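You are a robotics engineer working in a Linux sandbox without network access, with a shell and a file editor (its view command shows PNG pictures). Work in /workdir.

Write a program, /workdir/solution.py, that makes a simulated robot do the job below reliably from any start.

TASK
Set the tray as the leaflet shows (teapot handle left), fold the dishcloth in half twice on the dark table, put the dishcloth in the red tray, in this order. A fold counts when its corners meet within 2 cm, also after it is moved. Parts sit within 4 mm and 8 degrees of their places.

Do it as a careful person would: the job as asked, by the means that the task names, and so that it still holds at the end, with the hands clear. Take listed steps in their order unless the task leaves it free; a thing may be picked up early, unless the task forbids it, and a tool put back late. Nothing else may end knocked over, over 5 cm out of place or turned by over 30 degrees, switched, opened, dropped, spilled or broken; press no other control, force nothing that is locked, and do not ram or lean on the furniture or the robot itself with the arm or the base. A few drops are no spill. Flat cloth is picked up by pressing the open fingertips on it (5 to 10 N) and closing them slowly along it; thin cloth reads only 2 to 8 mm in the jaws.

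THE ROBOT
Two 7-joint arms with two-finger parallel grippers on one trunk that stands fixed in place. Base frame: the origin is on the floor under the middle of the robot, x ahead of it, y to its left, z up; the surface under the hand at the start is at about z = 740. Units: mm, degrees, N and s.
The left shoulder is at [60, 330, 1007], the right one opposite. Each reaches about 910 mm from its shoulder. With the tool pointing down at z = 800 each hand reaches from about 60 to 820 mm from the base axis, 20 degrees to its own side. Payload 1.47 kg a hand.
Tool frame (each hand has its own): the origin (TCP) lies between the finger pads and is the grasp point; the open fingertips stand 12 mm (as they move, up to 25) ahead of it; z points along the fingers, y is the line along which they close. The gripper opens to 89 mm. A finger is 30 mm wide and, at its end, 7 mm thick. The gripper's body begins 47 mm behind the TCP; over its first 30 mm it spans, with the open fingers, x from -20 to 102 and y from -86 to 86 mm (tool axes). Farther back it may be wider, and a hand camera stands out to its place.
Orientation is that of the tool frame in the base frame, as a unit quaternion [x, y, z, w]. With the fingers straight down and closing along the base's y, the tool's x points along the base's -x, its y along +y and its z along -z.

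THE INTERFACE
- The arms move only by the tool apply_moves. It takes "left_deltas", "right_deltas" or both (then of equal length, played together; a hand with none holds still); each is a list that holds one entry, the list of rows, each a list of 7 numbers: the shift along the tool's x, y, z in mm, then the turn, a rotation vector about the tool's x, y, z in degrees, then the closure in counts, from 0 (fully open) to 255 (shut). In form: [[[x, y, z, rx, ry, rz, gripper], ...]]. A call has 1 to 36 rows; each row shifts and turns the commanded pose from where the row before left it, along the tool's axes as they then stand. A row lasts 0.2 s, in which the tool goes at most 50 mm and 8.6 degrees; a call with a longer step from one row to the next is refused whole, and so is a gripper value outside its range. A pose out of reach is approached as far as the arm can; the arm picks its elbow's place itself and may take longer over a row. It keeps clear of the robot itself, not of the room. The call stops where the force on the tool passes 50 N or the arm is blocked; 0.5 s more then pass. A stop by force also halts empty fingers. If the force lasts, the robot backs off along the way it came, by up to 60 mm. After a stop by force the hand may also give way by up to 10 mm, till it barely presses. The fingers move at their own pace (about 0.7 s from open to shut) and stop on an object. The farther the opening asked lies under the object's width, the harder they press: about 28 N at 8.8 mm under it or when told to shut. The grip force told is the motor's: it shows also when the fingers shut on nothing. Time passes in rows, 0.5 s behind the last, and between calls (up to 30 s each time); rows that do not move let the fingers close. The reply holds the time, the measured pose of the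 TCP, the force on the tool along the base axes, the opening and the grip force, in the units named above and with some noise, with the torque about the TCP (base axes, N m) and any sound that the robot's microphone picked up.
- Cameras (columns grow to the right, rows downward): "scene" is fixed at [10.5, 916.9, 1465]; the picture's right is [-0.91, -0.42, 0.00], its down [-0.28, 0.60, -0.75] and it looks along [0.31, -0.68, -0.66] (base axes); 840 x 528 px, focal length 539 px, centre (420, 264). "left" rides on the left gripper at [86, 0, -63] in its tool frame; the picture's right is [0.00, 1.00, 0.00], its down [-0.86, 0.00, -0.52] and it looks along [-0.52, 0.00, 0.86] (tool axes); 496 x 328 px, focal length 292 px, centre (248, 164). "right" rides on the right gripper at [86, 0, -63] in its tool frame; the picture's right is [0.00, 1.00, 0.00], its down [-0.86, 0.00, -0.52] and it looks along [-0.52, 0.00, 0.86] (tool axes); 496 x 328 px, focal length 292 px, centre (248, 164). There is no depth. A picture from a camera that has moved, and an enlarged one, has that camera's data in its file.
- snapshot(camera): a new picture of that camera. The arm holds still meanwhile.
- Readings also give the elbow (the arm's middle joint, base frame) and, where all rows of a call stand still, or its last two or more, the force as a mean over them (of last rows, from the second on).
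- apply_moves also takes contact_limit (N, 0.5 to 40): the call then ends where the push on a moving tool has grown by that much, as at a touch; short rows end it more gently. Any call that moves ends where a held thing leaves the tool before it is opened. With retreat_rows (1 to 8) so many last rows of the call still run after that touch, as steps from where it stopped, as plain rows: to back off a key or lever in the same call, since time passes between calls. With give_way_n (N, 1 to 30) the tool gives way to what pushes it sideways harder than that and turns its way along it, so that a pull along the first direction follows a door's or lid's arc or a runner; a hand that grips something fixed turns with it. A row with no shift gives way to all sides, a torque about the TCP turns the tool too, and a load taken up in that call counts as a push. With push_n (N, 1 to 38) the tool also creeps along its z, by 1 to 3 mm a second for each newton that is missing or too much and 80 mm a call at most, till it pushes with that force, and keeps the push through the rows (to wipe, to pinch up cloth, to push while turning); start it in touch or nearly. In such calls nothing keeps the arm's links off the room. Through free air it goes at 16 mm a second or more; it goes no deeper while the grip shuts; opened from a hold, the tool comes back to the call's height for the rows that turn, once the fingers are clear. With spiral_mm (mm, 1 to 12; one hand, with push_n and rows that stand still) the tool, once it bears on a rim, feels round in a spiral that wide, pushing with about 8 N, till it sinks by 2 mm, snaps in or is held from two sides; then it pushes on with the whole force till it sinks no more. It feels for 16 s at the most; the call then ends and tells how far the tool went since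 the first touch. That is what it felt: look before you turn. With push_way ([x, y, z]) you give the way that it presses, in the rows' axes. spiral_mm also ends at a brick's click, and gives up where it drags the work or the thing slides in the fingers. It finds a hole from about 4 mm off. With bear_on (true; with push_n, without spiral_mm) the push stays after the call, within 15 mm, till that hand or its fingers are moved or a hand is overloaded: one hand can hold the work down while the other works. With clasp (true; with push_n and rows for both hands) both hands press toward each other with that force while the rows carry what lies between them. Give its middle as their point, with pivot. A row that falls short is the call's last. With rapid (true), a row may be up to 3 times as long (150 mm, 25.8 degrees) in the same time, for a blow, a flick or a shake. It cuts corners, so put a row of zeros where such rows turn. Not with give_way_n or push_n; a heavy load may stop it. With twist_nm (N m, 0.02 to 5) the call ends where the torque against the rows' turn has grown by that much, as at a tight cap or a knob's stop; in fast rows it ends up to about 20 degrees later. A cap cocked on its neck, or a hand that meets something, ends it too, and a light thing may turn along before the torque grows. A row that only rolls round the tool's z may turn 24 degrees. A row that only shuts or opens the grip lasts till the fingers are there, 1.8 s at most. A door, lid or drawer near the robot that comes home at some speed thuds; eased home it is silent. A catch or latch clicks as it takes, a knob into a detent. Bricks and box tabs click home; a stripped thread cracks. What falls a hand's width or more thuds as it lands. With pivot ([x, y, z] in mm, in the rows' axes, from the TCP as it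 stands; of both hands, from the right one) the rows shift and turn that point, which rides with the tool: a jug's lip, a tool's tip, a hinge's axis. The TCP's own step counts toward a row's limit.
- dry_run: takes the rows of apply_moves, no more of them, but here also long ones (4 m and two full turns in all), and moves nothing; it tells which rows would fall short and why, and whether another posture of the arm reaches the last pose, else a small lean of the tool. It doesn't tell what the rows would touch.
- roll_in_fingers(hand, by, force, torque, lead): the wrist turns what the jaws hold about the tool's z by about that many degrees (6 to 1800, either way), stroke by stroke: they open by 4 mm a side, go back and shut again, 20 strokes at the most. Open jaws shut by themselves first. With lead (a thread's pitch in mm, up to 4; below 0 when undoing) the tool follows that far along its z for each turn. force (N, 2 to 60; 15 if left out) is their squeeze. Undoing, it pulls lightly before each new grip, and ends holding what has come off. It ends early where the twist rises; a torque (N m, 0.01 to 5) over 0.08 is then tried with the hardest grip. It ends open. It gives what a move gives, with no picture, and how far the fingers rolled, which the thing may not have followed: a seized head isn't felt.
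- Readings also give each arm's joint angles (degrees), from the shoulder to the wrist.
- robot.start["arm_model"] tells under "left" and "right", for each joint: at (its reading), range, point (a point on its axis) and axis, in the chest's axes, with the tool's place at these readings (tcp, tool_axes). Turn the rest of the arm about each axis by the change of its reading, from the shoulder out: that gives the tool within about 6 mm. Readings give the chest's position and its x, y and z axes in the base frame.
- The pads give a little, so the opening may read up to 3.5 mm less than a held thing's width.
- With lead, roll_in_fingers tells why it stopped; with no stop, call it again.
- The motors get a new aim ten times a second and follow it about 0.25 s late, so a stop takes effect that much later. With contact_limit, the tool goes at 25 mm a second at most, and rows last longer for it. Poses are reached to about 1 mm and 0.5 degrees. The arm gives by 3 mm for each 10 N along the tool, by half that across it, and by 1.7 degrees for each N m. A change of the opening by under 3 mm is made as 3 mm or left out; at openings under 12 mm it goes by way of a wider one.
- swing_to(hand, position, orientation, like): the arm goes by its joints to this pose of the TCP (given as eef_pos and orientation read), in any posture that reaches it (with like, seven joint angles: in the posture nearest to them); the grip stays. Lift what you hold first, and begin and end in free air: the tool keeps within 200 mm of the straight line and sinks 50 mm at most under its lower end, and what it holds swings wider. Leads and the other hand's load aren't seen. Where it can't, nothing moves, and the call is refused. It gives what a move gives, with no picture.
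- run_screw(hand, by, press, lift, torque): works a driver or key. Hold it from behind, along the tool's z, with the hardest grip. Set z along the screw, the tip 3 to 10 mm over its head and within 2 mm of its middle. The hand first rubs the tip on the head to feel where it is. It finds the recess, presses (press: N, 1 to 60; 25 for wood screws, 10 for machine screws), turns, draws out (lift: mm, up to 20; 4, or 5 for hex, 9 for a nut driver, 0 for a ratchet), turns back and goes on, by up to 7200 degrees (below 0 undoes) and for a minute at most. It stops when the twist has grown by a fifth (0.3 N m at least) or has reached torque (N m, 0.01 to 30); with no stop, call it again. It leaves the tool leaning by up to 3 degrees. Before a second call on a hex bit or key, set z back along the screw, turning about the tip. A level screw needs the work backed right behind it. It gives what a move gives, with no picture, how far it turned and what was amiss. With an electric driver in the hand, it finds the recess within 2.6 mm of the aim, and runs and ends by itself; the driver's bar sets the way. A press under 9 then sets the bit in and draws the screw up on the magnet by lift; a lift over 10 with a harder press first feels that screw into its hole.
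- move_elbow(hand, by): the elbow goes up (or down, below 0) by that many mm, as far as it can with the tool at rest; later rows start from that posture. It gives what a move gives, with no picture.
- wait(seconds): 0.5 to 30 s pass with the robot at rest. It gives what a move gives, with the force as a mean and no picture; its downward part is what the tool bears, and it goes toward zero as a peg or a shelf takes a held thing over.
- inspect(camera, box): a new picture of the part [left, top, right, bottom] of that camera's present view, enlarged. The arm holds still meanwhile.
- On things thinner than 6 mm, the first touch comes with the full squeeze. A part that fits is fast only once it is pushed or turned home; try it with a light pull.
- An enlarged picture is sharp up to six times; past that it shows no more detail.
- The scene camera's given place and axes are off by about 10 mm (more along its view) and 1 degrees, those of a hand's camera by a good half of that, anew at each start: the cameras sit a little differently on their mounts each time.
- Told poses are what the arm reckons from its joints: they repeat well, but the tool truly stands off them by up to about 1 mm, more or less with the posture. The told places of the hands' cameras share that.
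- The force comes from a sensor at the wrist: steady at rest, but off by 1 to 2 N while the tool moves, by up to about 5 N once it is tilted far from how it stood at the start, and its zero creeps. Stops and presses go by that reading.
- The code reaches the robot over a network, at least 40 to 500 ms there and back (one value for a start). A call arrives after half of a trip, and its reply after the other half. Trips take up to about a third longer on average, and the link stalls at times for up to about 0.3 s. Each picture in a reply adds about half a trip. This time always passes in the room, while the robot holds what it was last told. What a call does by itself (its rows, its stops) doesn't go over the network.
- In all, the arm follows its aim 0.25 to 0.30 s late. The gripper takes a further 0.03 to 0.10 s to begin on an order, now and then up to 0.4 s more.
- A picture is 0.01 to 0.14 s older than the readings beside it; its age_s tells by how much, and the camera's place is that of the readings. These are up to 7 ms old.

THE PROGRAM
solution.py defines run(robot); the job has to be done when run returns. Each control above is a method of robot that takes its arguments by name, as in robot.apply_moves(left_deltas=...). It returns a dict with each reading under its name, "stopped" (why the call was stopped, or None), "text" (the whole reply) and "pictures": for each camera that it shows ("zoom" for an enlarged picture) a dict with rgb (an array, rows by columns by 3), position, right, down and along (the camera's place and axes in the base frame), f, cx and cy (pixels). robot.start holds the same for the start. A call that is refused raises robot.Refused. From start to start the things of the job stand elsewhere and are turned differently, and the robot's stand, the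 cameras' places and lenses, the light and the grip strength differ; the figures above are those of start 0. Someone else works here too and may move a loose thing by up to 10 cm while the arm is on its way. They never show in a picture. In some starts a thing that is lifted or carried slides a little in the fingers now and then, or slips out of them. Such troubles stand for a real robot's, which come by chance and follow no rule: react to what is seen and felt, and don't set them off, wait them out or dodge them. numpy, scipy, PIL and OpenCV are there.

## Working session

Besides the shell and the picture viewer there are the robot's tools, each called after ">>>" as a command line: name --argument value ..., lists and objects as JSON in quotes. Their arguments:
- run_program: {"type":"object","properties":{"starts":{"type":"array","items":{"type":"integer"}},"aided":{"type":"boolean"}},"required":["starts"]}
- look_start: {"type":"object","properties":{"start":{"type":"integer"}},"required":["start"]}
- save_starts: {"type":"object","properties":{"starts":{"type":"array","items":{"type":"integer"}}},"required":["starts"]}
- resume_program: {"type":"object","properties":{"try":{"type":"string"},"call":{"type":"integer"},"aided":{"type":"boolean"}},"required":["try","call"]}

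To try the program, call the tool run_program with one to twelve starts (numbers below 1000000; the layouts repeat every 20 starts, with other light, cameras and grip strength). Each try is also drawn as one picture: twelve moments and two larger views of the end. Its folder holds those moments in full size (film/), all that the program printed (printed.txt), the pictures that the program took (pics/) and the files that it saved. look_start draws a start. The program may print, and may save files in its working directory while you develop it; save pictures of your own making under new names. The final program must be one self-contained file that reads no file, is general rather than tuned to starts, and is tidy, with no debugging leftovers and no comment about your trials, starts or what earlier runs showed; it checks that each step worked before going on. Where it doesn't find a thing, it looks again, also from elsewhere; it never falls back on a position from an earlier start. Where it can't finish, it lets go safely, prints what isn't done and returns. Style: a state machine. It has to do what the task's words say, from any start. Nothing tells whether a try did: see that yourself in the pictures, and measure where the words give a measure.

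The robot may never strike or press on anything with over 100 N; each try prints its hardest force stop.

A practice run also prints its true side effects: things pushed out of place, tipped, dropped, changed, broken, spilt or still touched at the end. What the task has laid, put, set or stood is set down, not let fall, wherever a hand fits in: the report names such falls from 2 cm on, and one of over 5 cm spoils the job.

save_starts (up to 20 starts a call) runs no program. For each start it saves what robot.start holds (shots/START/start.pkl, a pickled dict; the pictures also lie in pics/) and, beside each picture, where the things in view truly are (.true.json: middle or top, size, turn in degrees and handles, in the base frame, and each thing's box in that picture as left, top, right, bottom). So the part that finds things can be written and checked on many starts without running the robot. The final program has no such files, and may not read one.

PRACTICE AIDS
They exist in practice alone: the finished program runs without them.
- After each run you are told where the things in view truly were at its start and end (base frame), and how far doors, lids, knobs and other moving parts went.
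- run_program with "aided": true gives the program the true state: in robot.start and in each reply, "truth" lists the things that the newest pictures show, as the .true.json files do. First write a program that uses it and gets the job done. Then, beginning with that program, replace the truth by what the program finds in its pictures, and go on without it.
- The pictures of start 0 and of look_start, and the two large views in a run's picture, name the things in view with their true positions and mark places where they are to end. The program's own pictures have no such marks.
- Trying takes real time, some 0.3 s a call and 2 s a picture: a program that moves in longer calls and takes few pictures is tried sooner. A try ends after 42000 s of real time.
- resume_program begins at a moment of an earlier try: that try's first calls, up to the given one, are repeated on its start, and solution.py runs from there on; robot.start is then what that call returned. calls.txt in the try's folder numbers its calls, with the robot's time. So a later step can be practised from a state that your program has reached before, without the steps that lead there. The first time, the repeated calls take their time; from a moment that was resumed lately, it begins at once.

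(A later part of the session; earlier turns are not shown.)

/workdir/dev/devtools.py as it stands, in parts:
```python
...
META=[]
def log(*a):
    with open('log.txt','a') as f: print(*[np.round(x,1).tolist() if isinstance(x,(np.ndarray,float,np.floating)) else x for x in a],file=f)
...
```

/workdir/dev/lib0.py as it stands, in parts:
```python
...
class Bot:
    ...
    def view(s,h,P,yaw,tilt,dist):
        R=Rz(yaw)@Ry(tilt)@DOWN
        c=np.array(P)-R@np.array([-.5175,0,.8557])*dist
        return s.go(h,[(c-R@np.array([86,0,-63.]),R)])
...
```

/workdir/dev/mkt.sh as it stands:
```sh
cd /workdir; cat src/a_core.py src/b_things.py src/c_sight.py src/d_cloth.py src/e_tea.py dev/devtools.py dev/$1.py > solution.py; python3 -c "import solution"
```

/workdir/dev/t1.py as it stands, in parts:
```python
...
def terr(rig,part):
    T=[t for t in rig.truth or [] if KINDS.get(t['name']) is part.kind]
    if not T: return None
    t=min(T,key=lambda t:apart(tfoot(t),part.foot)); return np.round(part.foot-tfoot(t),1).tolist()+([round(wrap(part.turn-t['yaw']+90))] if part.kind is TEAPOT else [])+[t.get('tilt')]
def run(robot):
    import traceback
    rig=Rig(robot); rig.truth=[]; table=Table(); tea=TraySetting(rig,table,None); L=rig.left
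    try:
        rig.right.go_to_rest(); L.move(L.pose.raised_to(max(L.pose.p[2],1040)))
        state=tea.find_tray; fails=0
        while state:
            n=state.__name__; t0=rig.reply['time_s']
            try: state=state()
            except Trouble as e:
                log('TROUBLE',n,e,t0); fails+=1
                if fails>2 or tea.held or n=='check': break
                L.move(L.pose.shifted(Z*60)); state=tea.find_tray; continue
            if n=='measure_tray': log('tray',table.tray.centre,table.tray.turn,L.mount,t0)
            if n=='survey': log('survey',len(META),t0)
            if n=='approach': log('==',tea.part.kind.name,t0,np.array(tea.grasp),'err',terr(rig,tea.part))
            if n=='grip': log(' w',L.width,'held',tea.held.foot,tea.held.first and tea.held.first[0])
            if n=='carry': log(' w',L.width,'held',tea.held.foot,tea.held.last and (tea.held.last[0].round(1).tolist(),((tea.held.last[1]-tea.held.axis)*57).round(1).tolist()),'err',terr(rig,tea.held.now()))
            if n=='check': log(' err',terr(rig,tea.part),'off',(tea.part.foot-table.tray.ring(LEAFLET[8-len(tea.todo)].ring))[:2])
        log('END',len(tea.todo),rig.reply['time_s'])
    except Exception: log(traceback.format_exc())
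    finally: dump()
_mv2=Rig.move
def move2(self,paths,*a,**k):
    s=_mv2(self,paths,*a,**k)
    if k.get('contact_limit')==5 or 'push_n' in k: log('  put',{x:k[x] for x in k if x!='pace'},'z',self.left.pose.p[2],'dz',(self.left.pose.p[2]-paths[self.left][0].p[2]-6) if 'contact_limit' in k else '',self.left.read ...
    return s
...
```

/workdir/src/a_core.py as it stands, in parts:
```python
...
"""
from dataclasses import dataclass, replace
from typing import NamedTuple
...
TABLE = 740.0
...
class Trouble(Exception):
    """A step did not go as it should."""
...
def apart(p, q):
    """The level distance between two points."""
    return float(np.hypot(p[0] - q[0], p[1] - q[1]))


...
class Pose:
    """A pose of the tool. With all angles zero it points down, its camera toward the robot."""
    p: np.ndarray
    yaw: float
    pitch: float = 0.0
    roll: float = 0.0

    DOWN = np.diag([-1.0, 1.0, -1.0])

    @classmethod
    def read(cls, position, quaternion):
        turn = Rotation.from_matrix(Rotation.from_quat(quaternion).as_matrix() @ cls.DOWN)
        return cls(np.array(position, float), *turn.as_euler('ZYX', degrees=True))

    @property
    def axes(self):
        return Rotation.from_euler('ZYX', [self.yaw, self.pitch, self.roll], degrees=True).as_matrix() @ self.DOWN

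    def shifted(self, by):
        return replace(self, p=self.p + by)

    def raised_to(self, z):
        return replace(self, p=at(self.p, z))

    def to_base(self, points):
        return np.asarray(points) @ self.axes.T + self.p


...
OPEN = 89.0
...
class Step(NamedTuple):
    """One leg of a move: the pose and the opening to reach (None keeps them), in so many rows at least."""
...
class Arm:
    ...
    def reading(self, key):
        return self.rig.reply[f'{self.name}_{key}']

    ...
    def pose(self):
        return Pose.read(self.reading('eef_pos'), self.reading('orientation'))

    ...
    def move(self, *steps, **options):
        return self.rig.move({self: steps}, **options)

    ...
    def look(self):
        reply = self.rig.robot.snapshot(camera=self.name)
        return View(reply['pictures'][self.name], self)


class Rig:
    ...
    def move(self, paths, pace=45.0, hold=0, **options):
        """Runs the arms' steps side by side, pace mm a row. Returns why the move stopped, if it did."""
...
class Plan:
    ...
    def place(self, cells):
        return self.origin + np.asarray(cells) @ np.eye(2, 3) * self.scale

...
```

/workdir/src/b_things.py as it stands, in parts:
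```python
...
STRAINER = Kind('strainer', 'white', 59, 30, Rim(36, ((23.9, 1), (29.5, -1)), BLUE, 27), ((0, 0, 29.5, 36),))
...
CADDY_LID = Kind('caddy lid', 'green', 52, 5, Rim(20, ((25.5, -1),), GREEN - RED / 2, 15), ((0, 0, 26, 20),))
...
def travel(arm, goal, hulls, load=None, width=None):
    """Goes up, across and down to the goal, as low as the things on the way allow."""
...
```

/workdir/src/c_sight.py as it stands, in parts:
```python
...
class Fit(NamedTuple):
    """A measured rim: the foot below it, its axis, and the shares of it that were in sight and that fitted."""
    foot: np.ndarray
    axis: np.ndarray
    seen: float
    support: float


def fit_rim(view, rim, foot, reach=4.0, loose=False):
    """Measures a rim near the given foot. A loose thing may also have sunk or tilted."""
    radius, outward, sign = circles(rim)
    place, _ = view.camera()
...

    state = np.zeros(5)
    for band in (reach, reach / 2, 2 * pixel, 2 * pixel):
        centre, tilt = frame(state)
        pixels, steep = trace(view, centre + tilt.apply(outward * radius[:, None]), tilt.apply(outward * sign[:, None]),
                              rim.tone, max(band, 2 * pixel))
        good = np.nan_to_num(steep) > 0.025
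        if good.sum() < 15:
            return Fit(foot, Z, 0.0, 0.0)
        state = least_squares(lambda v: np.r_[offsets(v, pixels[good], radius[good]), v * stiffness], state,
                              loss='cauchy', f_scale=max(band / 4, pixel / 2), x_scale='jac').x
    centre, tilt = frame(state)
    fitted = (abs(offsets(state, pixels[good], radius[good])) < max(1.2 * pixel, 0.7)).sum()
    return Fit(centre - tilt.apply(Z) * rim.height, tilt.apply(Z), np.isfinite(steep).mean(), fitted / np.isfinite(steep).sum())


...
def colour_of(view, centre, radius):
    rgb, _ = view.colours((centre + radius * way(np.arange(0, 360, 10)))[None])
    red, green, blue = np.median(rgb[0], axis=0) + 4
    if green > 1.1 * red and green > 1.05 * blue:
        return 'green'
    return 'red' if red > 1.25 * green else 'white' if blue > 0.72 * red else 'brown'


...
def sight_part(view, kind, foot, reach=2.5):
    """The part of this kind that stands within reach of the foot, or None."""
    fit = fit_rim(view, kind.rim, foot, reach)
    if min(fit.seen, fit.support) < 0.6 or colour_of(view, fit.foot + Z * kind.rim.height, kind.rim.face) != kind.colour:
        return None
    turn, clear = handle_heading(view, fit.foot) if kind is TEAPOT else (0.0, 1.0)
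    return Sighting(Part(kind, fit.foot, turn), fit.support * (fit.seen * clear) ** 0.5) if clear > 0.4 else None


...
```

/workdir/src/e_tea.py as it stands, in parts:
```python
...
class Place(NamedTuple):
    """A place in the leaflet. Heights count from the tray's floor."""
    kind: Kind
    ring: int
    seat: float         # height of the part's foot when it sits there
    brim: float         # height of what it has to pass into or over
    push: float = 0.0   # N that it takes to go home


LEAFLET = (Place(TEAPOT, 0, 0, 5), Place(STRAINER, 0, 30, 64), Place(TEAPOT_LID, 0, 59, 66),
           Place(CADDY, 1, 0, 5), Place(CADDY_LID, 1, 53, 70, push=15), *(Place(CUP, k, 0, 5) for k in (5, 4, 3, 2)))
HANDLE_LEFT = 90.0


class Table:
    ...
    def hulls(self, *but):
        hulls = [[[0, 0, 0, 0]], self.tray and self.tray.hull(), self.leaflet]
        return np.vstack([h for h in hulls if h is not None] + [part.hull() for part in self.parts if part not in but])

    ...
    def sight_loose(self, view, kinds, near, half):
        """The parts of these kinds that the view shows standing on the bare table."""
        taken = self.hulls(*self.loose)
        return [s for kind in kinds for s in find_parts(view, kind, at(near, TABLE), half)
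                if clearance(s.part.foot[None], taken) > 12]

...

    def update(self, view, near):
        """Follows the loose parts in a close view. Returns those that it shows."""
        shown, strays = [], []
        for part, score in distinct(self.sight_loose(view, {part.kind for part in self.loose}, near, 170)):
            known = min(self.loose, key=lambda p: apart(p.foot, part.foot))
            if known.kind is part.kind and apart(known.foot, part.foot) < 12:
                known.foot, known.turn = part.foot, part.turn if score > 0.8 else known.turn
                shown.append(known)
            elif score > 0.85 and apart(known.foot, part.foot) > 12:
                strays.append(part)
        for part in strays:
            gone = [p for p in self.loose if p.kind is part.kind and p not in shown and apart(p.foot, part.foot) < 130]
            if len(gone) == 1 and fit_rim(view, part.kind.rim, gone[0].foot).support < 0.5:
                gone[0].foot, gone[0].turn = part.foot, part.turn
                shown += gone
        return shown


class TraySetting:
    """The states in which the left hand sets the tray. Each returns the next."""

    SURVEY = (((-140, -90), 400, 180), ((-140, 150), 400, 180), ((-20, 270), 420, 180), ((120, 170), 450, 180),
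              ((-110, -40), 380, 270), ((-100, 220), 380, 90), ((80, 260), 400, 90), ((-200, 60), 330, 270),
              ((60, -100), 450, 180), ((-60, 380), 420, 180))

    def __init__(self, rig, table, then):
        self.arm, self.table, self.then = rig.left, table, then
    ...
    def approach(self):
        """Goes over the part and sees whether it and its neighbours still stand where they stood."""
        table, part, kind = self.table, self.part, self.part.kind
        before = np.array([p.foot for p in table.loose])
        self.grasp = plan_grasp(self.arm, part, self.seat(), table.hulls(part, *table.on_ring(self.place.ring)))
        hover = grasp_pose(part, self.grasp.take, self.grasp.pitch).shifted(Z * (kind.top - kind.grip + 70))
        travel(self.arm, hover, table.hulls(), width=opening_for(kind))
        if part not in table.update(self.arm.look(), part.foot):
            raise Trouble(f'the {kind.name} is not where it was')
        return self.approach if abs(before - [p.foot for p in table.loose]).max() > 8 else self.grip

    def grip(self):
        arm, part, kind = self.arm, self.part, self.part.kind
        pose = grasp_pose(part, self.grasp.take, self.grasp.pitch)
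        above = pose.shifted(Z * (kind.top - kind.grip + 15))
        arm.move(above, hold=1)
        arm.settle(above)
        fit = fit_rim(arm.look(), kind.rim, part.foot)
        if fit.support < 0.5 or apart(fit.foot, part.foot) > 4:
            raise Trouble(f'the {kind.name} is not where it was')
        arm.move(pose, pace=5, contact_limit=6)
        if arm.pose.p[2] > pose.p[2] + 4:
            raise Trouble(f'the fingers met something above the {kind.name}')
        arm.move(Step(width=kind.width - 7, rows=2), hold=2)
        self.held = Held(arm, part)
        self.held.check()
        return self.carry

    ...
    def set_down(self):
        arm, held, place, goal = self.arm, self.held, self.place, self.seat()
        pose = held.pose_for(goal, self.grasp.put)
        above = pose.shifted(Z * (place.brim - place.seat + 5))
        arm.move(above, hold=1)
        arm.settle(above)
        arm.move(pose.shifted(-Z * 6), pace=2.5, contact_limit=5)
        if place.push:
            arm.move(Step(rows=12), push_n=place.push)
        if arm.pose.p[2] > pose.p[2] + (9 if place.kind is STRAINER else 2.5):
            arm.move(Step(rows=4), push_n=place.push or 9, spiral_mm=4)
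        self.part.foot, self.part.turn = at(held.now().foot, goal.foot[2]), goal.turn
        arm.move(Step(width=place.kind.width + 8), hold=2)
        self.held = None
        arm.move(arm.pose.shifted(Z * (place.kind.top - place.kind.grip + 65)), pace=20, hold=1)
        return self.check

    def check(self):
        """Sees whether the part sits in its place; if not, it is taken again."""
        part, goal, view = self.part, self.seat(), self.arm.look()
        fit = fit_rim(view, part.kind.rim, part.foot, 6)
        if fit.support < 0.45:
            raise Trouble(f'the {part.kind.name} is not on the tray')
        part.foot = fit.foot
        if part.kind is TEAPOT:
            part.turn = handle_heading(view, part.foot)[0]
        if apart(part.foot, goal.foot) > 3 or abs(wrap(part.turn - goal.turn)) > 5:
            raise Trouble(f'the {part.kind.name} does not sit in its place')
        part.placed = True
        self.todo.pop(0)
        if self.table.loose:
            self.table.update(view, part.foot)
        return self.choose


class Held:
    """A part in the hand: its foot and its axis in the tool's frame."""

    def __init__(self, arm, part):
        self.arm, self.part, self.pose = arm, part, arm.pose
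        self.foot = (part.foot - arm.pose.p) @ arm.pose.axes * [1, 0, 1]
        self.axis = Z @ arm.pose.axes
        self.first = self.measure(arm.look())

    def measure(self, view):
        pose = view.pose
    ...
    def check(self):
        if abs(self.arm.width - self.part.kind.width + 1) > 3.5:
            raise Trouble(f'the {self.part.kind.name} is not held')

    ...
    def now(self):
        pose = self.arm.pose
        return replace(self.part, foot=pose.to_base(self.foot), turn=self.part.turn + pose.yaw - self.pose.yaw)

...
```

View /workdir/dev/a.png

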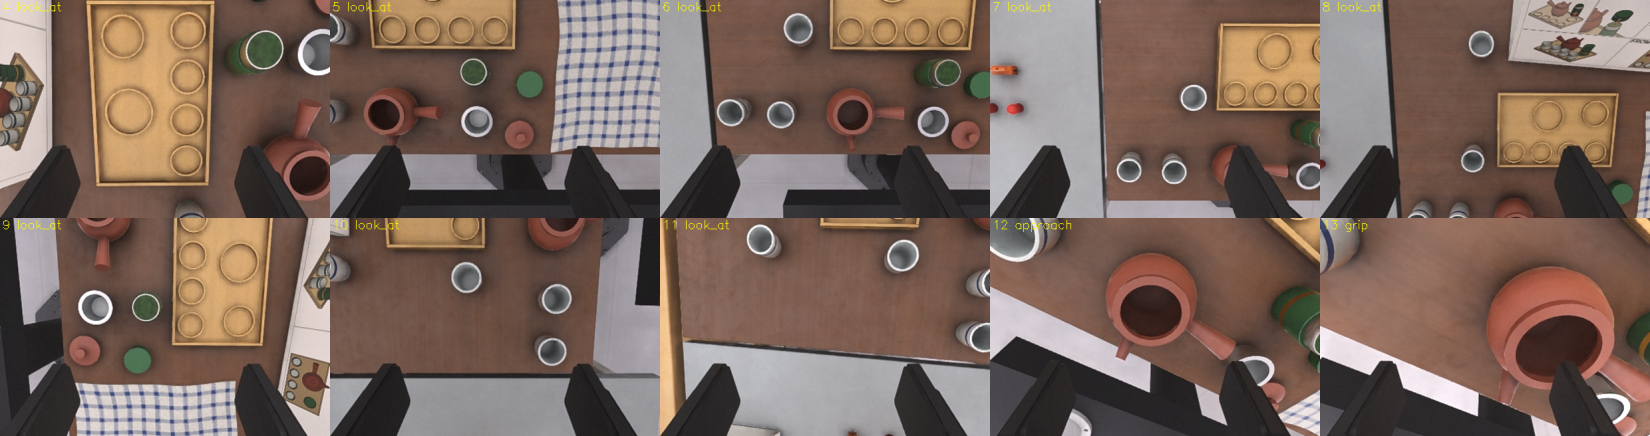

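```bash
cd /workdir && python3 - <<'EOF'
s=open('src/c_sight.py').read()
s=s.replace("return Fit(foot, Z, 0.0, 0.0)","return Fit(foot, Z, np.isfinite(steep).mean(), 0.0)")
s=s.replace("""    if min(fit.seen, fit.support) < 0.6 or colour_of(view, fit.foot + Z * kind.rim.height, kind.rim.face) != kind.colour:""","""    if not fit.good or colour_of(view, fit.foot + Z * kind.rim.height, kind.rim.face) != kind.colour:""")
s=s.replace('''    seen: float
    support: float
''','''    seen: float
    support: float

    @property
    def good(self):
        return self.seen > 0.55 and self.support > 0.48
''')
open('src/c_sight.py','w').write(s)
s=open('src/e_tea.py').read()
old=s[s.index("    def update(self"):s.index("class TraySetting")]
new='''    def update(self, view):
        """Follows the loose parts in a close view. Returns those that it shows."""
        shown = []
        for part in self.loose:
            sighting = sight_part(view, part.kind, part.foot, 5)
            if not sighting and fit_rim(view, part.kind.rim, part.foot).seen > 0.8:
                others = [p for p in self.loose if p is not part]
                sighting = next((s for s in self.sight_loose(view, [part.kind], part.foot, 120)
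                                 if s.score > 0.6 and all(apart(s.part.foot, p.foot) > 45 for p in others)), None)
            if sighting:
                part.foot = sighting.part.foot
                part.turn = sighting.part.turn if sighting.score > 0.55 else part.turn
                shown.append(part)
        return shown


'''
s=s.replace(old,new)
s=s.replace("table.update(self.arm.look(), part.foot)","table.update(self.arm.look())")
s=s.replace('''        if self.table.loose:
            self.table.update(view, part.foot)
''','''        self.table.update(view)
''')
s=s.replace("Place(CADDY_LID, 1, 53, 70, push=15)","Place(CADDY_LID, 1, 56, 70, push=15)").replace("push: float = 0.0   # N that it takes to go home","push: float = 9.0   # N with which it may be pushed home")
s=s.replace('''        if place.push:
            arm.move(Step(rows=12), push_n=place.push)
        if arm.pose.p[2] > pose.p[2] + (9 if place.kind is STRAINER else 2.5):
            arm.move(Step(rows=4), push_n=place.push or 9, spiral_mm=4)
''','''        if arm.pose.p[2] > pose.p[2] + (12 if place.kind is STRAINER else 2.5):
            arm.move(Step(rows=8), push_n=place.push, spiral_mm=4)
''')
s=s.replace('''        if fit.support < 0.5 or apart(fit.foot, part.foot) > 4:
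            raise Trouble(f'the {kind.name} is not where it was')
''','''        if fit.support < 0.4 or apart(fit.foot, part.foot) > 4:
            raise Trouble(f'the {kind.name} is not where it was')
''')
s=s.replace('''        arm.move(Step(width=kind.width - 7, rows=2), hold=2)
        self.held = Held(arm, part)
        self.held.check()
''','''        arm.move(Step(width=kind.width - SQUEEZE, rows=2), hold=2)
        if abs(arm.width - kind.width + 1) > 3.5:
            raise Trouble(f'the fingers did not shut squarely on the {kind.name}')
        self.held = Held(arm, part)
''')
s=s.replace("if abs(self.arm.width - self.part.kind.width + 1) > 3.5:\n            raise Trouble(f'the {self.part.kind.name} is not held')","if not self.holds:\n            raise Trouble(f'the {self.part.kind.name} slipped out of the fingers')")
s=s.replace('''    def check(self):
        if not self.holds''','''    @property
    def holds(self):
        return self.arm.width > self.part.kind.width - SQUEEZE + 2.5

    def check(self):
        if not self.holds''')
s=s.replace("HANDLE_LEFT = 90.0\n","HANDLE_LEFT = 90.0\nSQUEEZE = 11.0      # how far under a part's width the jaws are driven\n")
s=s.replace('''

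class Held:''','''
    def let_go(self):
        """Sets a part that is still held back where it was taken, and lifts the open hand clear."""
        arm, held, self.held = self.arm, self.held, None
        if held and held.holds:
            with suppress(Trouble):
                travel(arm, held.pose.shifted(Z * 25), self.table.hulls(held.part), load=held.now())
            arm.move(arm.pose.shifted(Z * (TABLE - held.now().foot[2] - 10)), pace=5, contact_limit=5)
        if self.part:
            arm.move(Step(width=min(max(arm.width, self.part.kind.width) + 8, OPEN)), hold=2)
        arm.move(arm.pose.raised_to(max(arm.pose.p[2], TABLE + 170)), Step(width=OPEN), pace=20)

    def recover(self):
        self.let_go()
        return self.find_tray


class Held:''')
open('src/e_tea.py','w').write(s)
s=open('src/a_core.py').read()
s=s.replace("from dataclasses import","from contextlib import suppress\nfrom dataclasses import"); open('src/a_core.py','w').write(s)
s=open('dev/t1.py').read()
s=s.replace("""                if fails>2 or tea.held or n=='check': break
                L.move(L.pose.shifted(Z*60)); state=tea.find_tray; continue""","""                L.look('trouble'); log(' part',tea.part and terr(rig,tea.part),L.width,L.pose.p)
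                if fails>2 or n in('check','survey'): break
                state=tea.recover; continue""")
s=s.replace("log('survey',len(META),t0)","log('survey',len(META),t0)")
s=s.replace("""            if n=='grip': log(' w',L.width,'held',tea.held.foot,tea.held.first and tea.held.first[0])
            if n=='carry': log(' w',L.width,'held',tea.held.foot,tea.held.last and (tea.held.last[0].round(1).tolist(),((tea.held.last[1]-tea.held.axis)*57).round(1).tolist()),'err',terr(rig,tea.held.now()))
""","""            if n=='grip': f0=tea.held.first; w0=L.width
            if n=='carry': log(' w',w0,L.width,'slide',f0 and tea.held.last and ((tea.held.last[0]-f0[0]).round(1).tolist(),((tea.held.last[1]-f0[1])*57).round()[:2].tolist()),'err',terr(rig,tea.held.now()))
""")
s=s.replace("""log('  put',{x:k[x] for x in k if x!='pace'},'z',self.left.pose.p[2],'dz',(self.left.pose.p[2]-paths[self.left][0].p[2]-6) if 'contact_limit' in k else '',self.left.reading('force'),s and s[:50])""","""log('  put' if 'contact_limit' in k else '  SPIRAL '+str(self.left.pose.p-p0)+self.reply['text'][:300],'dz',(self.left.pose.p[2]-paths[self.left][0].p[2]-6) if 'contact_limit' in k else '')""").replace("    s=_mv2(","    p0=self.left.pose.p; s=_mv2(")
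open('dev/t1.py','w').write(s)
EOF
sh dev/mkt.sh t1
cat > dev/ts.sh <<'EOF'
r=$1; shift; for s in $@; do echo "--- $s"; cut -c1-400 /workdir/runs/${r}_start$s/log.txt | tr -d ',' | sed 's/-0\.0 /0 /g; s/\.0\b//g' | awk '/^ /{printf "%s",$0;next}{printf "\n%s",$0}END{print ""}' | tr -s ' '; done
EOF
```

```text
(no output)
```

>>> run_program --starts '[100,102,103,104,105,106]' --aided true

```text
start 100: the program ran to its end; ended at 158 s after 77 calls; force stops 0; side effects: none; picture: runs/045_start100/film.png
truly, at the start (base frame, mm): clay teapot middle [306.0, 307.0, 772.0], turned 4.0 degrees; tea strainer middle [249.0, 138.0, 758.0], turned 90.0 degrees; teapot lid middle [247.0, 55.0, 756.0], turned 78.0 degrees; green tea caddy middle [328.0, 168.0, 775.0], turned 87.0 degrees; caddy lid middle [338.0, 66.0, 750.0], turned 70.0 degrees; tasting cup middle [541.0, 437.0, 765.0], turned 134.0 degrees; tasting cup middle [255.0, 472.0, 765.0], turned -59.0 degrees; tasting cup middle [371.0, 447.0, 765.0], turned 74.0 degrees; tasting cup middle [432.0, 537.0, 765.0], turned -119.0 degrees; dishcloth middle [378.0, -133.0, 741.0], its own corners [[205.0, 13.0, 741.0], [200.0, -261.0, 741.0], [543.0, -273.0, 741.0], [548.0, 1.0, 742.0]], 100% lying open; dark table top [530.0, 0.0, 740.0], turned -90.0 degrees; bamboo tea tray middle [485.0, 225.0, 748.0], turned -90.0 degrees; tea tray leaflet middle [755.0, 148.0, 873.0], turned -90.0 degrees; red tray middle [400.0, -400.0, 755.0], turned -90.0 degrees
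truly, at the end (base frame, mm): clay teapot middle [533.0, 270.0, 780.0], turned 177.0 degrees; tea strainer middle [517.0, 243.0, 796.0], turned 102.0 degrees; teapot lid middle [516.0, 243.0, 823.0], turned 142.0 degrees; green tea caddy middle [328.0, 168.0, 775.0], turned 87.0 degrees; caddy lid middle [338.0, 66.0, 750.0], turned 70.0 degrees; tasting cup middle [541.0, 437.0, 765.0], turned 134.0 degrees; tasting cup middle [255.0, 472.0, 765.0], turned -59.0 degrees; tasting cup middle [371.0, 447.0, 765.0], turned 74.0 degrees; tasting cup middle [432.0, 537.0, 765.0], turned -119.0 degrees; dishcloth middle [378.0, -133.0, 741.0], its own corners [[205.0, 13.0, 741.0], [200.0, -261.0, 741.0], [543.0, -273.0, 741.0], [548.0, 1.0, 742.0]], 100% lying open; dark table top [530.0, 0.0, 740.0], turned -90.0 degrees; towel basket top [400.0, -400.0, 745.0], turned -90.0 degrees; bamboo tea tray middle [485.0, 225.0, 748.0], turned -90.0 degrees; tea tray leaflet middle [755.0, 148.0, 873.0], turned -90.0 degrees; red tray middle [400.0, -400.0, 755.0], turned -90.0 degrees

start 102: the program ran to its end; ended at 297 s after 182 calls; force stops 0; side effects: none; picture: runs/045_start102/film.png
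truly, at the start (base frame, mm): clay teapot middle [375.0, 211.0, 772.0], turned -2.0 degrees; tea strainer middle [344.0, 62.0, 758.0], turned 84.0 degrees; teapot lid middle [353.0, -33.0, 756.0], turned 116.0 degrees; green tea caddy middle [441.0, 55.0, 775.0], turned 96.0 degrees; caddy lid middle [507.0, -53.0, 750.0], turned 87.0 degrees; tasting cup middle [590.0, 319.0, 765.0], turned 133.0 degrees; tasting cup middle [591.0, 432.0, 765.0], turned -9.0 degrees; tasting cup middle [502.0, 367.0, 765.0], turned 27.0 degrees; tasting cup middle [339.0, 375.0, 765.0], turned -117.0 degrees; dishcloth middle [491.0, -248.0, 741.0], its own corners [[317.0, -104.0, 741.0], [314.0, -377.0, 741.0], [657.0, -386.0, 741.0], [660.0, -112.0, 742.0]], 100% lying open; dark table top [630.0, -100.0, 740.0], turned -90.0 degrees; towel basket top [500.0, -500.0, 745.0], turned -90.0 degrees; bamboo tea tray middle [585.0, 125.0, 748.0], turned -90.0 degrees; tea tray leaflet middle [826.0, 163.0, 873.0], turned -94.0 degrees; red tray middle [500.0, -500.0, 755.0], turned -90.0 degrees
truly, at the end (base frame, mm): clay teapot middle [632.0, 173.0, 780.0], turned 179.0 degrees; tea strainer middle [620.0, 145.0, 796.0], turned 105.0 degrees; teapot lid middle [621.0, 146.0, 823.0], turned -173.0 degrees; green tea caddy middle [625.0, 37.0, 783.0], turned 77.0 degrees; caddy lid middle [626.0, 37.0, 814.0], turned 137.0 degrees; tasting cup middle [533.0, 28.0, 773.0], turned 102.0 degrees; tasting cup middle [533.0, 157.0, 773.0], turned -69.0 degrees; tasting cup middle [533.0, 92.0, 773.0], turned -73.0 degrees; tasting cup middle [533.0, 222.0, 773.0], turned -37.0 degrees; dishcloth middle [491.0, -248.0, 741.0], its own corners [[317.0, -104.0, 741.0], [314.0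, -377.0, 741.0], [657.0, -386.0, 741.0], [660.0, -112.0, 742.0]], 100% lying open; dark table top [630.0, -100.0, 740.0], turned -90.0 degrees; towel basket top [500.0, -500.0, 745.0], turned -90.0 degrees; bamboo tea tray middle [585.0, 125.0, 748.0], turned -90.0 degrees; red tray middle [500.0, -500.0, 755.0], turned -90.0 degrees; tea tray leaflet middle [826.0, 163.0, 873.0], turned -94.0 degrees

start 103: the program ran to its end; ended at 84 s after 31 calls; force stops 0; side effects: none; picture: runs/045_start103/film.png
truly, at the start (base frame, mm): clay teapot middle [343.0, 243.0, 772.0], turned 0.0 degrees; teapot lid middle [292.0, 17.0, 756.0], turned 76.0 degrees; green tea caddy middle [379.0, 102.0, 775.0], turned -90.0 degrees; caddy lid middle [397.0, 19.0, 750.0], turned 89.0 degrees; tasting cup middle [561.0, 428.0, 765.0], turned 93.0 degrees; tasting cup middle [354.0, 486.0, 765.0], turned -78.0 degrees; tasting cup middle [367.0, 405.0, 765.0], turned -51.0 degrees; tasting cup middle [637.0, 383.0, 765.0], turned -152.0 degrees; dishcloth middle [498.0, -190.0, 741.0], its own corners [[325.0, -43.0, 741.0], [320.0, -317.0, 741.0], [663.0, -329.0, 741.0], [668.0, -55.0, 742.0]], 100% lying open; dark table top [580.0, -50.0, 740.0], turned -90.0 degrees; towel basket top [450.0, -450.0, 745.0], turned -90.0 degrees; bamboo tea tray middle [535.0, 175.0, 748.0], turned -90.0 degrees; red tray middle [450.0, -450.0, 755.0], turned -90.0 degrees
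truly, at the end (base frame, mm): clay teapot middle [343.0, 243.0, 772.0], turned 0.0 degrees; tea strainer middle [280.0, 108.0, 758.0], turned 87.0 degrees; teapot lid middle [292.0, 17.0, 756.0], turned 76.0 degrees; green tea caddy middle [379.0, 102.0, 775.0], turned -90.0 degrees; caddy lid middle [397.0, 19.0, 750.0], turned 89.0 degrees; tasting cup middle [561.0, 428.0, 765.0], turned 93.0 degrees; tasting cup middle [354.0, 486.0, 765.0], turned -78.0 degrees; tasting cup middle [367.0, 405.0, 765.0], turned -51.0 degrees; tasting cup middle [637.0, 383.0, 765.0], turned -152.0 degrees; dishcloth middle [498.0, -190.0, 741.0], its own corners [[325.0, -43.0, 741.0], [320.0, -317.0, 741.0], [663.0, -329.0, 741.0], [668.0, -55.0, 742.0]], 100% lying open; dark table top [580.0, -50.0, 740.0], turned -90.0 degrees; towel basket top [450.0, -450.0, 745.0], turned -90.0 degrees; red tray middle [450.0, -450.0, 755.0], turned -90.0 degrees; red end cap middle [450.0, 735.0, 753.0], turned 90.0 degrees; orange offer flag middle [530.0, 750.0, 773.0], turned -90.0 degrees; red end cap middle [450.0, 790.0, 753.0], turned 90.0 degrees

start 104: the program ran to its end; ended at 312 s after 185 calls; force stops 0; side effects: none; picture: runs/045_start104/film.png
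truly, at the start (base frame, mm): clay teapot middle [306.0, 282.0, 772.0], turned 1.0 degrees; tea strainer middle [260.0, 161.0, 758.0], turned 88.0 degrees; teapot lid middle [259.0, 69.0, 756.0], turned 83.0 degrees; green tea caddy middle [342.0, 138.0, 775.0], turned 87.0 degrees; caddy lid middle [339.0, 51.0, 750.0], turned 96.0 degrees; tasting cup middle [383.0, 508.0, 765.0], turned -138.0 degrees; tasting cup middle [430.0, 422.0, 765.0], turned 107.0 degrees; tasting cup middle [284.0, 417.0, 765.0], turned 106.0 degrees; tasting cup middle [510.0, 487.0, 765.0], turned 70.0 degrees; dishcloth middle [372.0, -136.0, 741.0], its own corners [[195.0, 4.0, 741.0], [198.0, -269.0, 741.0], [541.0, -270.0, 741.0], [537.0, 3.0, 742.0]], 100% lying open; dark table top [530.0, 0.0, 740.0], turned -90.0 degrees; bamboo tea tray middle [485.0, 225.0, 748.0], turned -90.0 degrees; tea tray leaflet middle [685.0, 293.0, 873.0], turned -90.0 degrees; red tray middle [400.0, -400.0, 755.0], turned -90.0 degrees
truly, at the end (base frame, mm): clay teapot middle [531.0, 271.0, 780.0], turned 179.0 degrees; tea strainer middle [518.0, 245.0, 796.0], turned 129.0 degrees; teapot lid middle [518.0, 244.0, 823.0], turned 123.0 degrees; green tea caddy middle [524.0, 137.0, 783.0], turned -20.0 degrees; caddy lid middle [524.0, 137.0, 815.0], turned 76.0 degrees; tasting cup middle [433.0, 321.0, 773.0], turned -78.0 degrees; tasting cup middle [432.0, 129.0, 773.0], turned 72.0 degrees; tasting cup middle [432.0, 193.0, 773.0], turned -14.0 degrees; tasting cup middle [432.0, 257.0, 773.0], turned 57.0 degrees; dishcloth middle [372.0, -136.0, 741.0], its own corners [[195.0, 4.0, 741.0], [198.0, -269.0, 741.0], [541.0, -270.0, 741.0], [537.0, 3.0, 742.0]], 100% lying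 open; towel basket top [400.0, -400.0, 745.0], turned -90.0 degrees; bamboo tea tray middle [485.0, 225.0, 748.0], turned -90.0 degrees; tea tray leaflet middle [685.0, 293.0, 873.0], turned -90.0 degrees; red tray middle [400.0, -400.0, 755.0], turned -90.0 degrees

start 105: the program ran to its end; ended at 316 s after 193 calls; force stops 0; side effects: none; picture: runs/045_start105/film.png
truly, at the start (base frame, mm): clay teapot middle [386.0, 216.0, 772.0], turned -7.0 degrees; tea strainer middle [338.0, 55.0, 758.0], turned 78.0 degrees; teapot lid middle [352.0, -30.0, 756.0], turned 93.0 degrees; green tea caddy middle [577.0, -61.0, 775.0], turned 97.0 degrees; caddy lid middle [438.0, 27.0, 750.0], turned 71.0 degrees; tasting cup middle [504.0, 313.0, 765.0], turned 44.0 degrees; tasting cup middle [345.0, 348.0, 765.0], turned 137.0 degrees; tasting cup middle [607.0, 304.0, 765.0], turned -170.0 degrees; tasting cup middle [635.0, 379.0, 765.0], turned -80.0 degrees; dishcloth middle [478.0, -239.0, 741.0], its own corners [[303.0, -96.0, 741.0], [302.0, -369.0, 741.0], [645.0, -376.0, 741.0], [646.0, -103.0, 742.0]], 100% lying open; dark table top [630.0, -100.0, 740.0], turned -90.0 degrees; towel basket top [500.0, -500.0, 745.0], turned -90.0 degrees; bamboo tea tray middle [585.0, 125.0, 748.0], turned -90.0 degrees; red tray middle [500.0, -500.0, 755.0], turned -90.0 degrees
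truly, at the end (base frame, mm): clay teapot middle [631.0, 172.0, 780.0], turned 179.0 degrees; tea strainer middle [619.0, 145.0, 796.0], turned 98.0 degrees; teapot lid middle [619.0, 145.0, 823.0], turned 122.0 degrees; green tea caddy middle [625.0, 37.0, 783.0], turned 98.0 degrees; caddy lid middle [625.0, 38.0, 814.0], turned 71.0 degrees; tasting cup middle [532.0, 29.0, 773.0], turned 14.0 degrees; tasting cup middle [534.0, 222.0, 773.0], turned -133.0 degrees; tasting cup middle [532.0, 93.0, 773.0], turned 40.0 degrees; tasting cup middle [533.0, 158.0, 773.0], turned -129.0 degrees; dishcloth middle [478.0, -239.0, 741.0], its own corners [[303.0, -96.0, 741.0], [302.0, -369.0, 741.0], [645.0, -376.0, 741.0], [646.0, -103.0, 742.0]], 100% lying open; dark table top [630.0, -100.0, 740.0], turned -90.0 degrees; bamboo tea tray middle [585.0, 125.0, 748.0], turned -90.0 degrees; red tray middle [500.0, -500.0, 755.0], turned -90.0 degrees; tea tray leaflet middle [850.0, 78.0, 873.0], turned -89.0 degrees

start 106: the program ran to its end; ended at 12 s after 10 calls; force stops 0; side effects: none; picture: runs/045_start106/film.png
truly, at the start (base frame, mm): clay teapot middle [292.0, 293.0, 772.0], turned 0.0 degrees; tea strainer middle [292.0, 444.0, 758.0], turned -4.0 degrees; teapot lid middle [262.0, 75.0, 756.0], turned -103.0 degrees; green tea caddy middle [349.0, 153.0, 775.0], turned 77.0 degrees; caddy lid middle [274.0, 165.0, 750.0], turned 89.0 degrees; tasting cup middle [631.0, 499.0, 765.0], turned -167.0 degrees; tasting cup middle [471.0, 522.0, 765.0], turned 70.0 degrees; tasting cup middle [381.0, 528.0, 765.0], turned -154.0 degrees; tasting cup middle [420.0, 424.0, 765.0], turned 22.0 degrees; dishcloth middle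 [378.0, -126.0, 741.0], its own corners [[189.0, -3.0, 741.0], [217.0, -274.0, 741.0], [559.0, -244.0, 741.0], [530.0, 28.0, 742.0]], 100% lying open; dark table top [530.0, 0.0, 740.0], turned -90.0 degrees; bamboo tea tray middle [485.0, 225.0, 748.0], turned -90.0 degrees; tea tray leaflet middle [701.0, 210.0, 873.0], turned -87.0 degrees; red tray middle [400.0, -400.0, 755.0], turned -90.0 degrees
truly, at the end (base frame, mm): clay teapot middle [292.0, 293.0, 772.0], turned 0.0 degrees; tea strainer middle [292.0, 444.0, 758.0], turned -4.0 degrees; teapot lid middle [262.0, 75.0, 756.0], turned -103.0 degrees; green tea caddy middle [349.0, 153.0, 775.0], turned 77.0 degrees; caddy lid middle [274.0, 165.0, 750.0], turned 89.0 degrees; tasting cup middle [631.0, 499.0, 765.0], turned -167.0 degrees; tasting cup middle [420.0, 424.0, 765.0], turned 22.0 degrees; dishcloth middle [378.0, -126.0, 741.0], its own corners [[189.0, -3.0, 741.0], [217.0, -274.0, 741.0], [559.0, -244.0, 741.0], [530.0, 28.0, 742.0]], 100% lying open; dark table top [530.0, 0.0, 740.0], turned -90.0 degrees; towel basket top [400.0, -400.0, 745.0], turned -90.0 degrees; red tray middle [400.0, -400.0, 755.0], turned -90.0 degrees; bamboo tea tray middle [485.0, 225.0, 748.0], turned -90.0 degrees; tea tray leaflet middle [701.0, 210.0, 873.0], turned -87.0 degrees
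```

```bash
cd /workdir && ls runs | tail -3; sh dev/ts.sh 045 100 102 103 104 105 106
```

```text
045_start104
045_start105
045_start106
--- 100

tray [485.1 225 740] 0.1 [-3.5 5.9 -11 0.2 0.8 -0.5] 10.9
survey 8 29.8
== teapot 50 [215 390.1 0] err [-0.3 0.2 0 1 0] w 67.2 67.2 slide ([0.8 0 0.2] [0 0]) err [1.3 0.4 1.1 0 1] put dz 0.3 err [0.7 -0.5 0 0 0] off [0.3 -0.9]
== strainer 81.3 [160 170 0] err [-0.4 0 0 0] w 58 58 slide ([-0.6 0.6 0.2] [0 -0]) err [0.8 0.3 0.4 0] put dz 4.9 err [0.3 0.2 0 0] off [0.2 -0.8]
== teapot lid 111.7 [110 170 0] err [0 0.1 0 0] w 18.1 18.1 slide ([0.8 0.3 -2.9] [2 -1]) err [0.9 -0.3 3.3 0] put dz 2.5 SPIRAL [-3.5 -2.5 -1.1]time_s: 153.7
left_eef_pos: [514.7 241.7 848.4]
left_orientation: [0.997 -0.078 0.021 0.001]
left_force: [4.1 -0.3 7.4]
left_mean force: [-0.23 0.28 7.73]
left_ft_torque: [-0.1 -0.18 0.01]
left_gripper_width: 18.1
left_finger_force: 25.8
left_joint angles: [19.1 7.1 -8.2 130.3 1.4 40 dz 
TROUBLE check the teapot lid does not sit in its place 157.5 part [0.4 -0.1 0 0] 26.5 [512.1 242.3 923]
END 7 157.5
--- 102

tray [584.6 125.1 740] 0.3 [-4.7 4.2 -13.9 0.6 0.2 0.1] 16.8
survey 10 35.2
== teapot 59.9 [208 390.3 0] err [-2.1 -0.2 0 1 0] w 67.6 67.6 slide ([0.1 0.1 0] [0 -0]) err [0.1 -0.4 0.8 0 0] put dz 0.1 err [0.7 -1.1 0 0 0] off [0 0.1]
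== strainer 88.6 [140 160 0] err [-0.6 0.3 0 0] w 58.7 58.7 slide ([-0.4 -0.1 0] [0 -0]) err [-0.9 -0.6 0.6 1] put dz 4.2 err [0 -0.3 0 0] off [0.5 0.4]
== teapot lid 115.9 [90 160 0] err [-0.4 0.9 0 0] w 18.1 18.1 slide ([0.7 0.5 -0.6] [-1 -2]) err [-1 -0.6 0.2 1] put dz -0.4 err [-0.3 -0.5 0 0] off [1.2 0.2]
== caddy 140.7 [140 120 0] err [-0.8 0.3 0 0] w 50.7 50.7 slide ([0.2 0.2 -0.1] [0 -0]) err [-0.5 0.5 -0.2 0] put dz -0.1 err [-0.1 -0.4 0 0] off [-0.1 -0.5]
== caddy lid 165.2 [100 150 0] err [0 -0.3 0 0] w 50.7 50.7 slide ([0.5 -0.2 0.3] [1 1]) err [0.1 -1.2 0.1 0] put dz 8.3
STOP 188.7 stopped in row 8 (left hand): it sank and bears again or is held from two sides; the commanded pose is now the measured [('left' [625 37 832] [34 41 -9 82 7 58 -7])] [] SPIRAL [ 0.1 0.8 -8.5]time_s: 188.7
left_eef_pos: [625.1 36.7 831.7]
left_orientation: [0.965 -0.26 0 0]
left_force: [0 -0.3 0]
left_mean force: [-1.48 0.17 7.18]
left_ft_torque: [0.03 -0.03 0]
left_gripper_width: 50.7
left_finger_force: 25
left_joint angles: [34.2 40.8 -9.1 81.8 7.1 57.9 -6. dz err [-0.8 -0.1 0 0] off [0.2 -0.2]
== cup 191.9 [180 150 0] err [-0.2 -0.4 0 0] w 48.1 48.1 slide ([0.2 0 -0] [0 0]) err [-0.8 -0.4 0.3 0] put dz 0.1 err [-0.9 0.5 0 0] off [-0.7 -0.4]
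== cup 215.8 [180 80 0] err [-0.6 -0.7 0 0] w 47.7 47.7 slide ([-0.3 0.1 0.2] [0 0]) err [-0.2 -0.4 0.5 0] put dz 0.1 err [-0.3 -0.1 0 0] off [0.3 -1]
== cup 244 [190 130 10] err [-0.4 -0.7 0 0] w 48.5 48.5 slide ([-2.3 0.2 1] [1 -0]) err [-0.7 -0.8 0.3 0] put dz -0.1 err [-0.2 -0.1 0 0] off [0.6 -0]
== cup 270.2 [190 270 0] err [-0.6 -0.5 0 0] w 47.7 47.7 slide ([-0.7 -0.1 0.3] [0 -0]) err [0.2 -0.3 -0.1 1] put dz 0.3 err [-1.1 -1.3 0 0] off [0 -0.2]
END 0 297
--- 103

tray [535.7 174.4 740] 0.2 [6.8 -5.5 8.8 -0.9 -0.4 0] 10.7
TROUBLE survey the cup was not found 28.7 part None 88.9 [419.3 553.4 1066.7]
END 9 82.8
--- 104

tray [483.9 225 740] -0.2 [-1 -2 1.7 0.8 -0.1 0.8] 10.7
survey 9 28.7
== teapot 52.9 [211 389.8 0] err [-1.6 -1.5 0 1 0] w 67.7 67.7 slide ([0.9 0.5 -0.1] [-1 -0]) err [0.8 0.2 1.7 1 1] put dz 0 err [-0.6 0.8 0 1 0] off [-0.9 0.4]
== strainer 84.3 [140 180 0] err [-1.9 0.1 0 0] w 58 58 slide ([-0.4 -0.2 0] [0 -0]) err [-1.1 -0.5 -0.7 0] put dz 2.9 err [-0.8 -0.5 0 0] off [-0.8 -0.4]
== teapot lid 109.5 [80 120 0] err [-1.3 0.6 0 0] w 18 18 slide None err [-1 0 -0.4 0] put dz -0.6 err [-1.3 0.4 0 0] off [-1.3 -0.5]
== caddy 136.1 [150 30 0] err [-0.9 -0.5 0 0] w 50.8 50.8 slide ([-0.1 0.2 -0.4] [0 -0]) err [-0.5 0.5 -0.8 0] put dz -0.4 err [-0.4 0.5 0 0] off [0 0.9]
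== caddy lid 162.1 [130 110 0] err [-0.7 -0.4 0 0] w 50.4 50.4 slide ([-0.9 0.8 0.3] [3 -0]) err [-0.2 -0.4 -0.1 1] put dz 6.7 SPIRAL [-1.4 -0.3 -6.1]time_s: 202.3
left_eef_pos: [521.7 137 832.8]
left_orientation: [0.818 -0.575 -0.001 0.005]
left_force: [5 -1.5 6.7]
left_mean force: [0.37 -0.02 7.81]
left_ft_torque: [-0.06 -0.24 0.06]
left_gripper_width: 50.8
left_finger_force: 23.8
left_joint angles: [4.7 17.1 18.5 119.9 -7 dz err [-0.8 -0.5 0 2] off [-0.4 -0.2]
== cup 205.9 [190 150 0] err [-1.2 -1.2 0 0] w 48.4 47.5 slide ([-0.5 0.2 0.5] [0 0]) err [-0.9 0.4 0.1 0] put dz 0.3 err [-0.7 -0.3 0 0] off [0 -0.6]
== cup 231.7 [200 80 0] err [-0.8 -1.8 0 0] w 48.4 48.4 slide ([-0.7 -0.2 0] [0 0]) err [-1.2 -0.4 0.1 0] put dz -0 err [-1.3 0.3 0 0] off [-0.8 0.1]
== cup 258.9 [320 310 0] err [0.1 -0.3 0 0] w 48.4 48.1 slide ([-0.2 0.1 0.4] [0 -0]) err [-0.8 -0.3 0.5 0] put dz -0.1 err [-0.3 0.2 0 0] off [0 -0.1]
== cup 286.8 [210 270 0] err [-0.6 -1.5 0 0] w 48.4 48.4 slide ([0.3 0.2 -0.2] [0 -0]) err [-1.1 -0.3 0.4 1] put dz -0 err [-0.2 -0.1 0 0] off [0.9 -0.4]
END 0 311.5
--- 105

tray [584.6 124.9 740] -0.4 [5.1 0.2 4.9 0.5 -0.5 -0.2] 16.6
survey 14 34.5
== teapot 82 [202 389.6 0] err [-1.4 0.2 0 0 0] w 67.5 67.5 slide ([-0.3 0.4 -0.2] [0 -0]) err [0.6 -0.5 -0.2 0 0] put dz 0.5 err [0.8 -1 0 1 0] off [-0.2 -0.2]
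== strainer 109 [140 160 0] err [-1 0.3 0 0] w 58.7 58.7 slide ([-0.4 0 0.5] [0 0]) err [-1.3 0 0.7 1] put dz 4.9 err [-0.7 -0.3 0 0] off [-1.4 0.1]
== teapot lid 135.3 [130 160 0] err [-0.5 0.6 0 0] w 17.6 17.6 slide None err [-0.9 -0.7 0.9 1] put dz 0.1 err [-0.8 -0.3 0 0] off [-0.5 0.1]
== caddy 160.8 [140 140 0] err [-1.1 0.1 0 0] w 50.8 50.8 slide ([-0.4 -0.2 0.1] [0 0]) err [-1.6 -0.1 0.1 1] put dz -0.2 err [-0.9 -0.2 0 0] off [0.2 0.4]
== caddy lid 184.2 [150 150 0] err [-0.1 0 0 0] w 50.4 50.4 slide ([0.8 0.4 -0.9] [-1 -0]) err [-0.3 -1 0.8 0] put dz 7.8
STOP 211 stopped in row 8 (left hand): it sank and bears again or is held from two sides; the commanded pose is now the measured [('left' [625 36 832] [22 40 8 83 -6 57 1])] [] SPIRAL [ 0.7 -0.1 -7.7]time_s: 211
left_eef_pos: [625.1 36.5 832.2]
left_orientation: [0.965 -0.262 0.006 0]
left_force: [0.2 -0.5 0.7]
left_mean force: [-0.1 -0.24 8.01]
left_ft_torque: [0.09 0.07 0]
left_gripper_width: 50.4
left_finger_force: 25.4
left_joint angles: [21.7 40.1 7.7 82.8 -6.1 56.9 0 dz err [-0.5 0.1 0 0] off [0.6 0.7]
== cup 214.2 [180 150 0] err [-1.1 -0.6 0 0] w 48.4 48.4 slide ([0 -0.5 -0.1] [0 0]) err [-0.9 -0.6 0.8 0] put dz 0.1 err [-0.4 0.3 0 0] off [0.1 -0]
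== cup 236.6 [230 80 0] err [-1 -0.9 0 0] w 48.4 48.4 slide ([-0.2 -0.1 -0] [0 0]) err [-0.8 0.4 0.3 0] put dz 0.1 err [0.1 0.5 0 0] off [0.1 0.2]
== cup 265.1 [180 130 10] err [-0.4 0 0 0] w 47.5 47.5 slide None err [-0.3 -0.6 -0.3 1] put dz 0.2 err [-0.3 -0.4 0 0] off [0.2 0.3]
== cup 292.8 [180 270 0] err [-0.6 -0.4 0 0] w 48.4 48.4 slide ([1 -0.1 -0.3] [0 -0]) err [-0.1 -0.5 0.7 1] put dz 0.4 err [-0.9 -1.3 0 0] off [0.1 -0.6]
END 0 316.2
--- 106

STOP 7.6 the move fell short [('left' [438 304 1098] [144 -90 -32 100 -72 156 -175])] ["left hand out of reach approached as far as the arm can: row 11 (row 11: the arm would meet the robot's body; short by 6 mm and 5 degrees)"]
TROUBLE find_tray the way was not free (the move fell short) 4.6 part None 88.8 [438.3 303.8 1097.7]
STOP 9.8 the move fell short [('left' [438 304 1098] [144 -90 -32 100 -72 156 -175])] ["left hand out of reach approached as far as the arm can: row 2 (row 2: the arm would meet the robot's body; short by 7 mm and 6 degrees)"]
TROUBLE find_tray the way was not free (the move fell short) 8.8 part None 88.8 [438.3 303.8 1097.5]
STOP 12 the move fell short [('left' [438 304 1098] [144 -90 -32 100 -72 156 -175])] ["left hand out of reach approached as far as the arm can: row 2 (row 2: the arm would meet the robot's body; short by 7 mm and 6 degrees)"]
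TROUBLE find_tray the way was not free (the move fell short) 10.9 part None 88.8 [438.3 303.8 1097.5]
END 9 12
```

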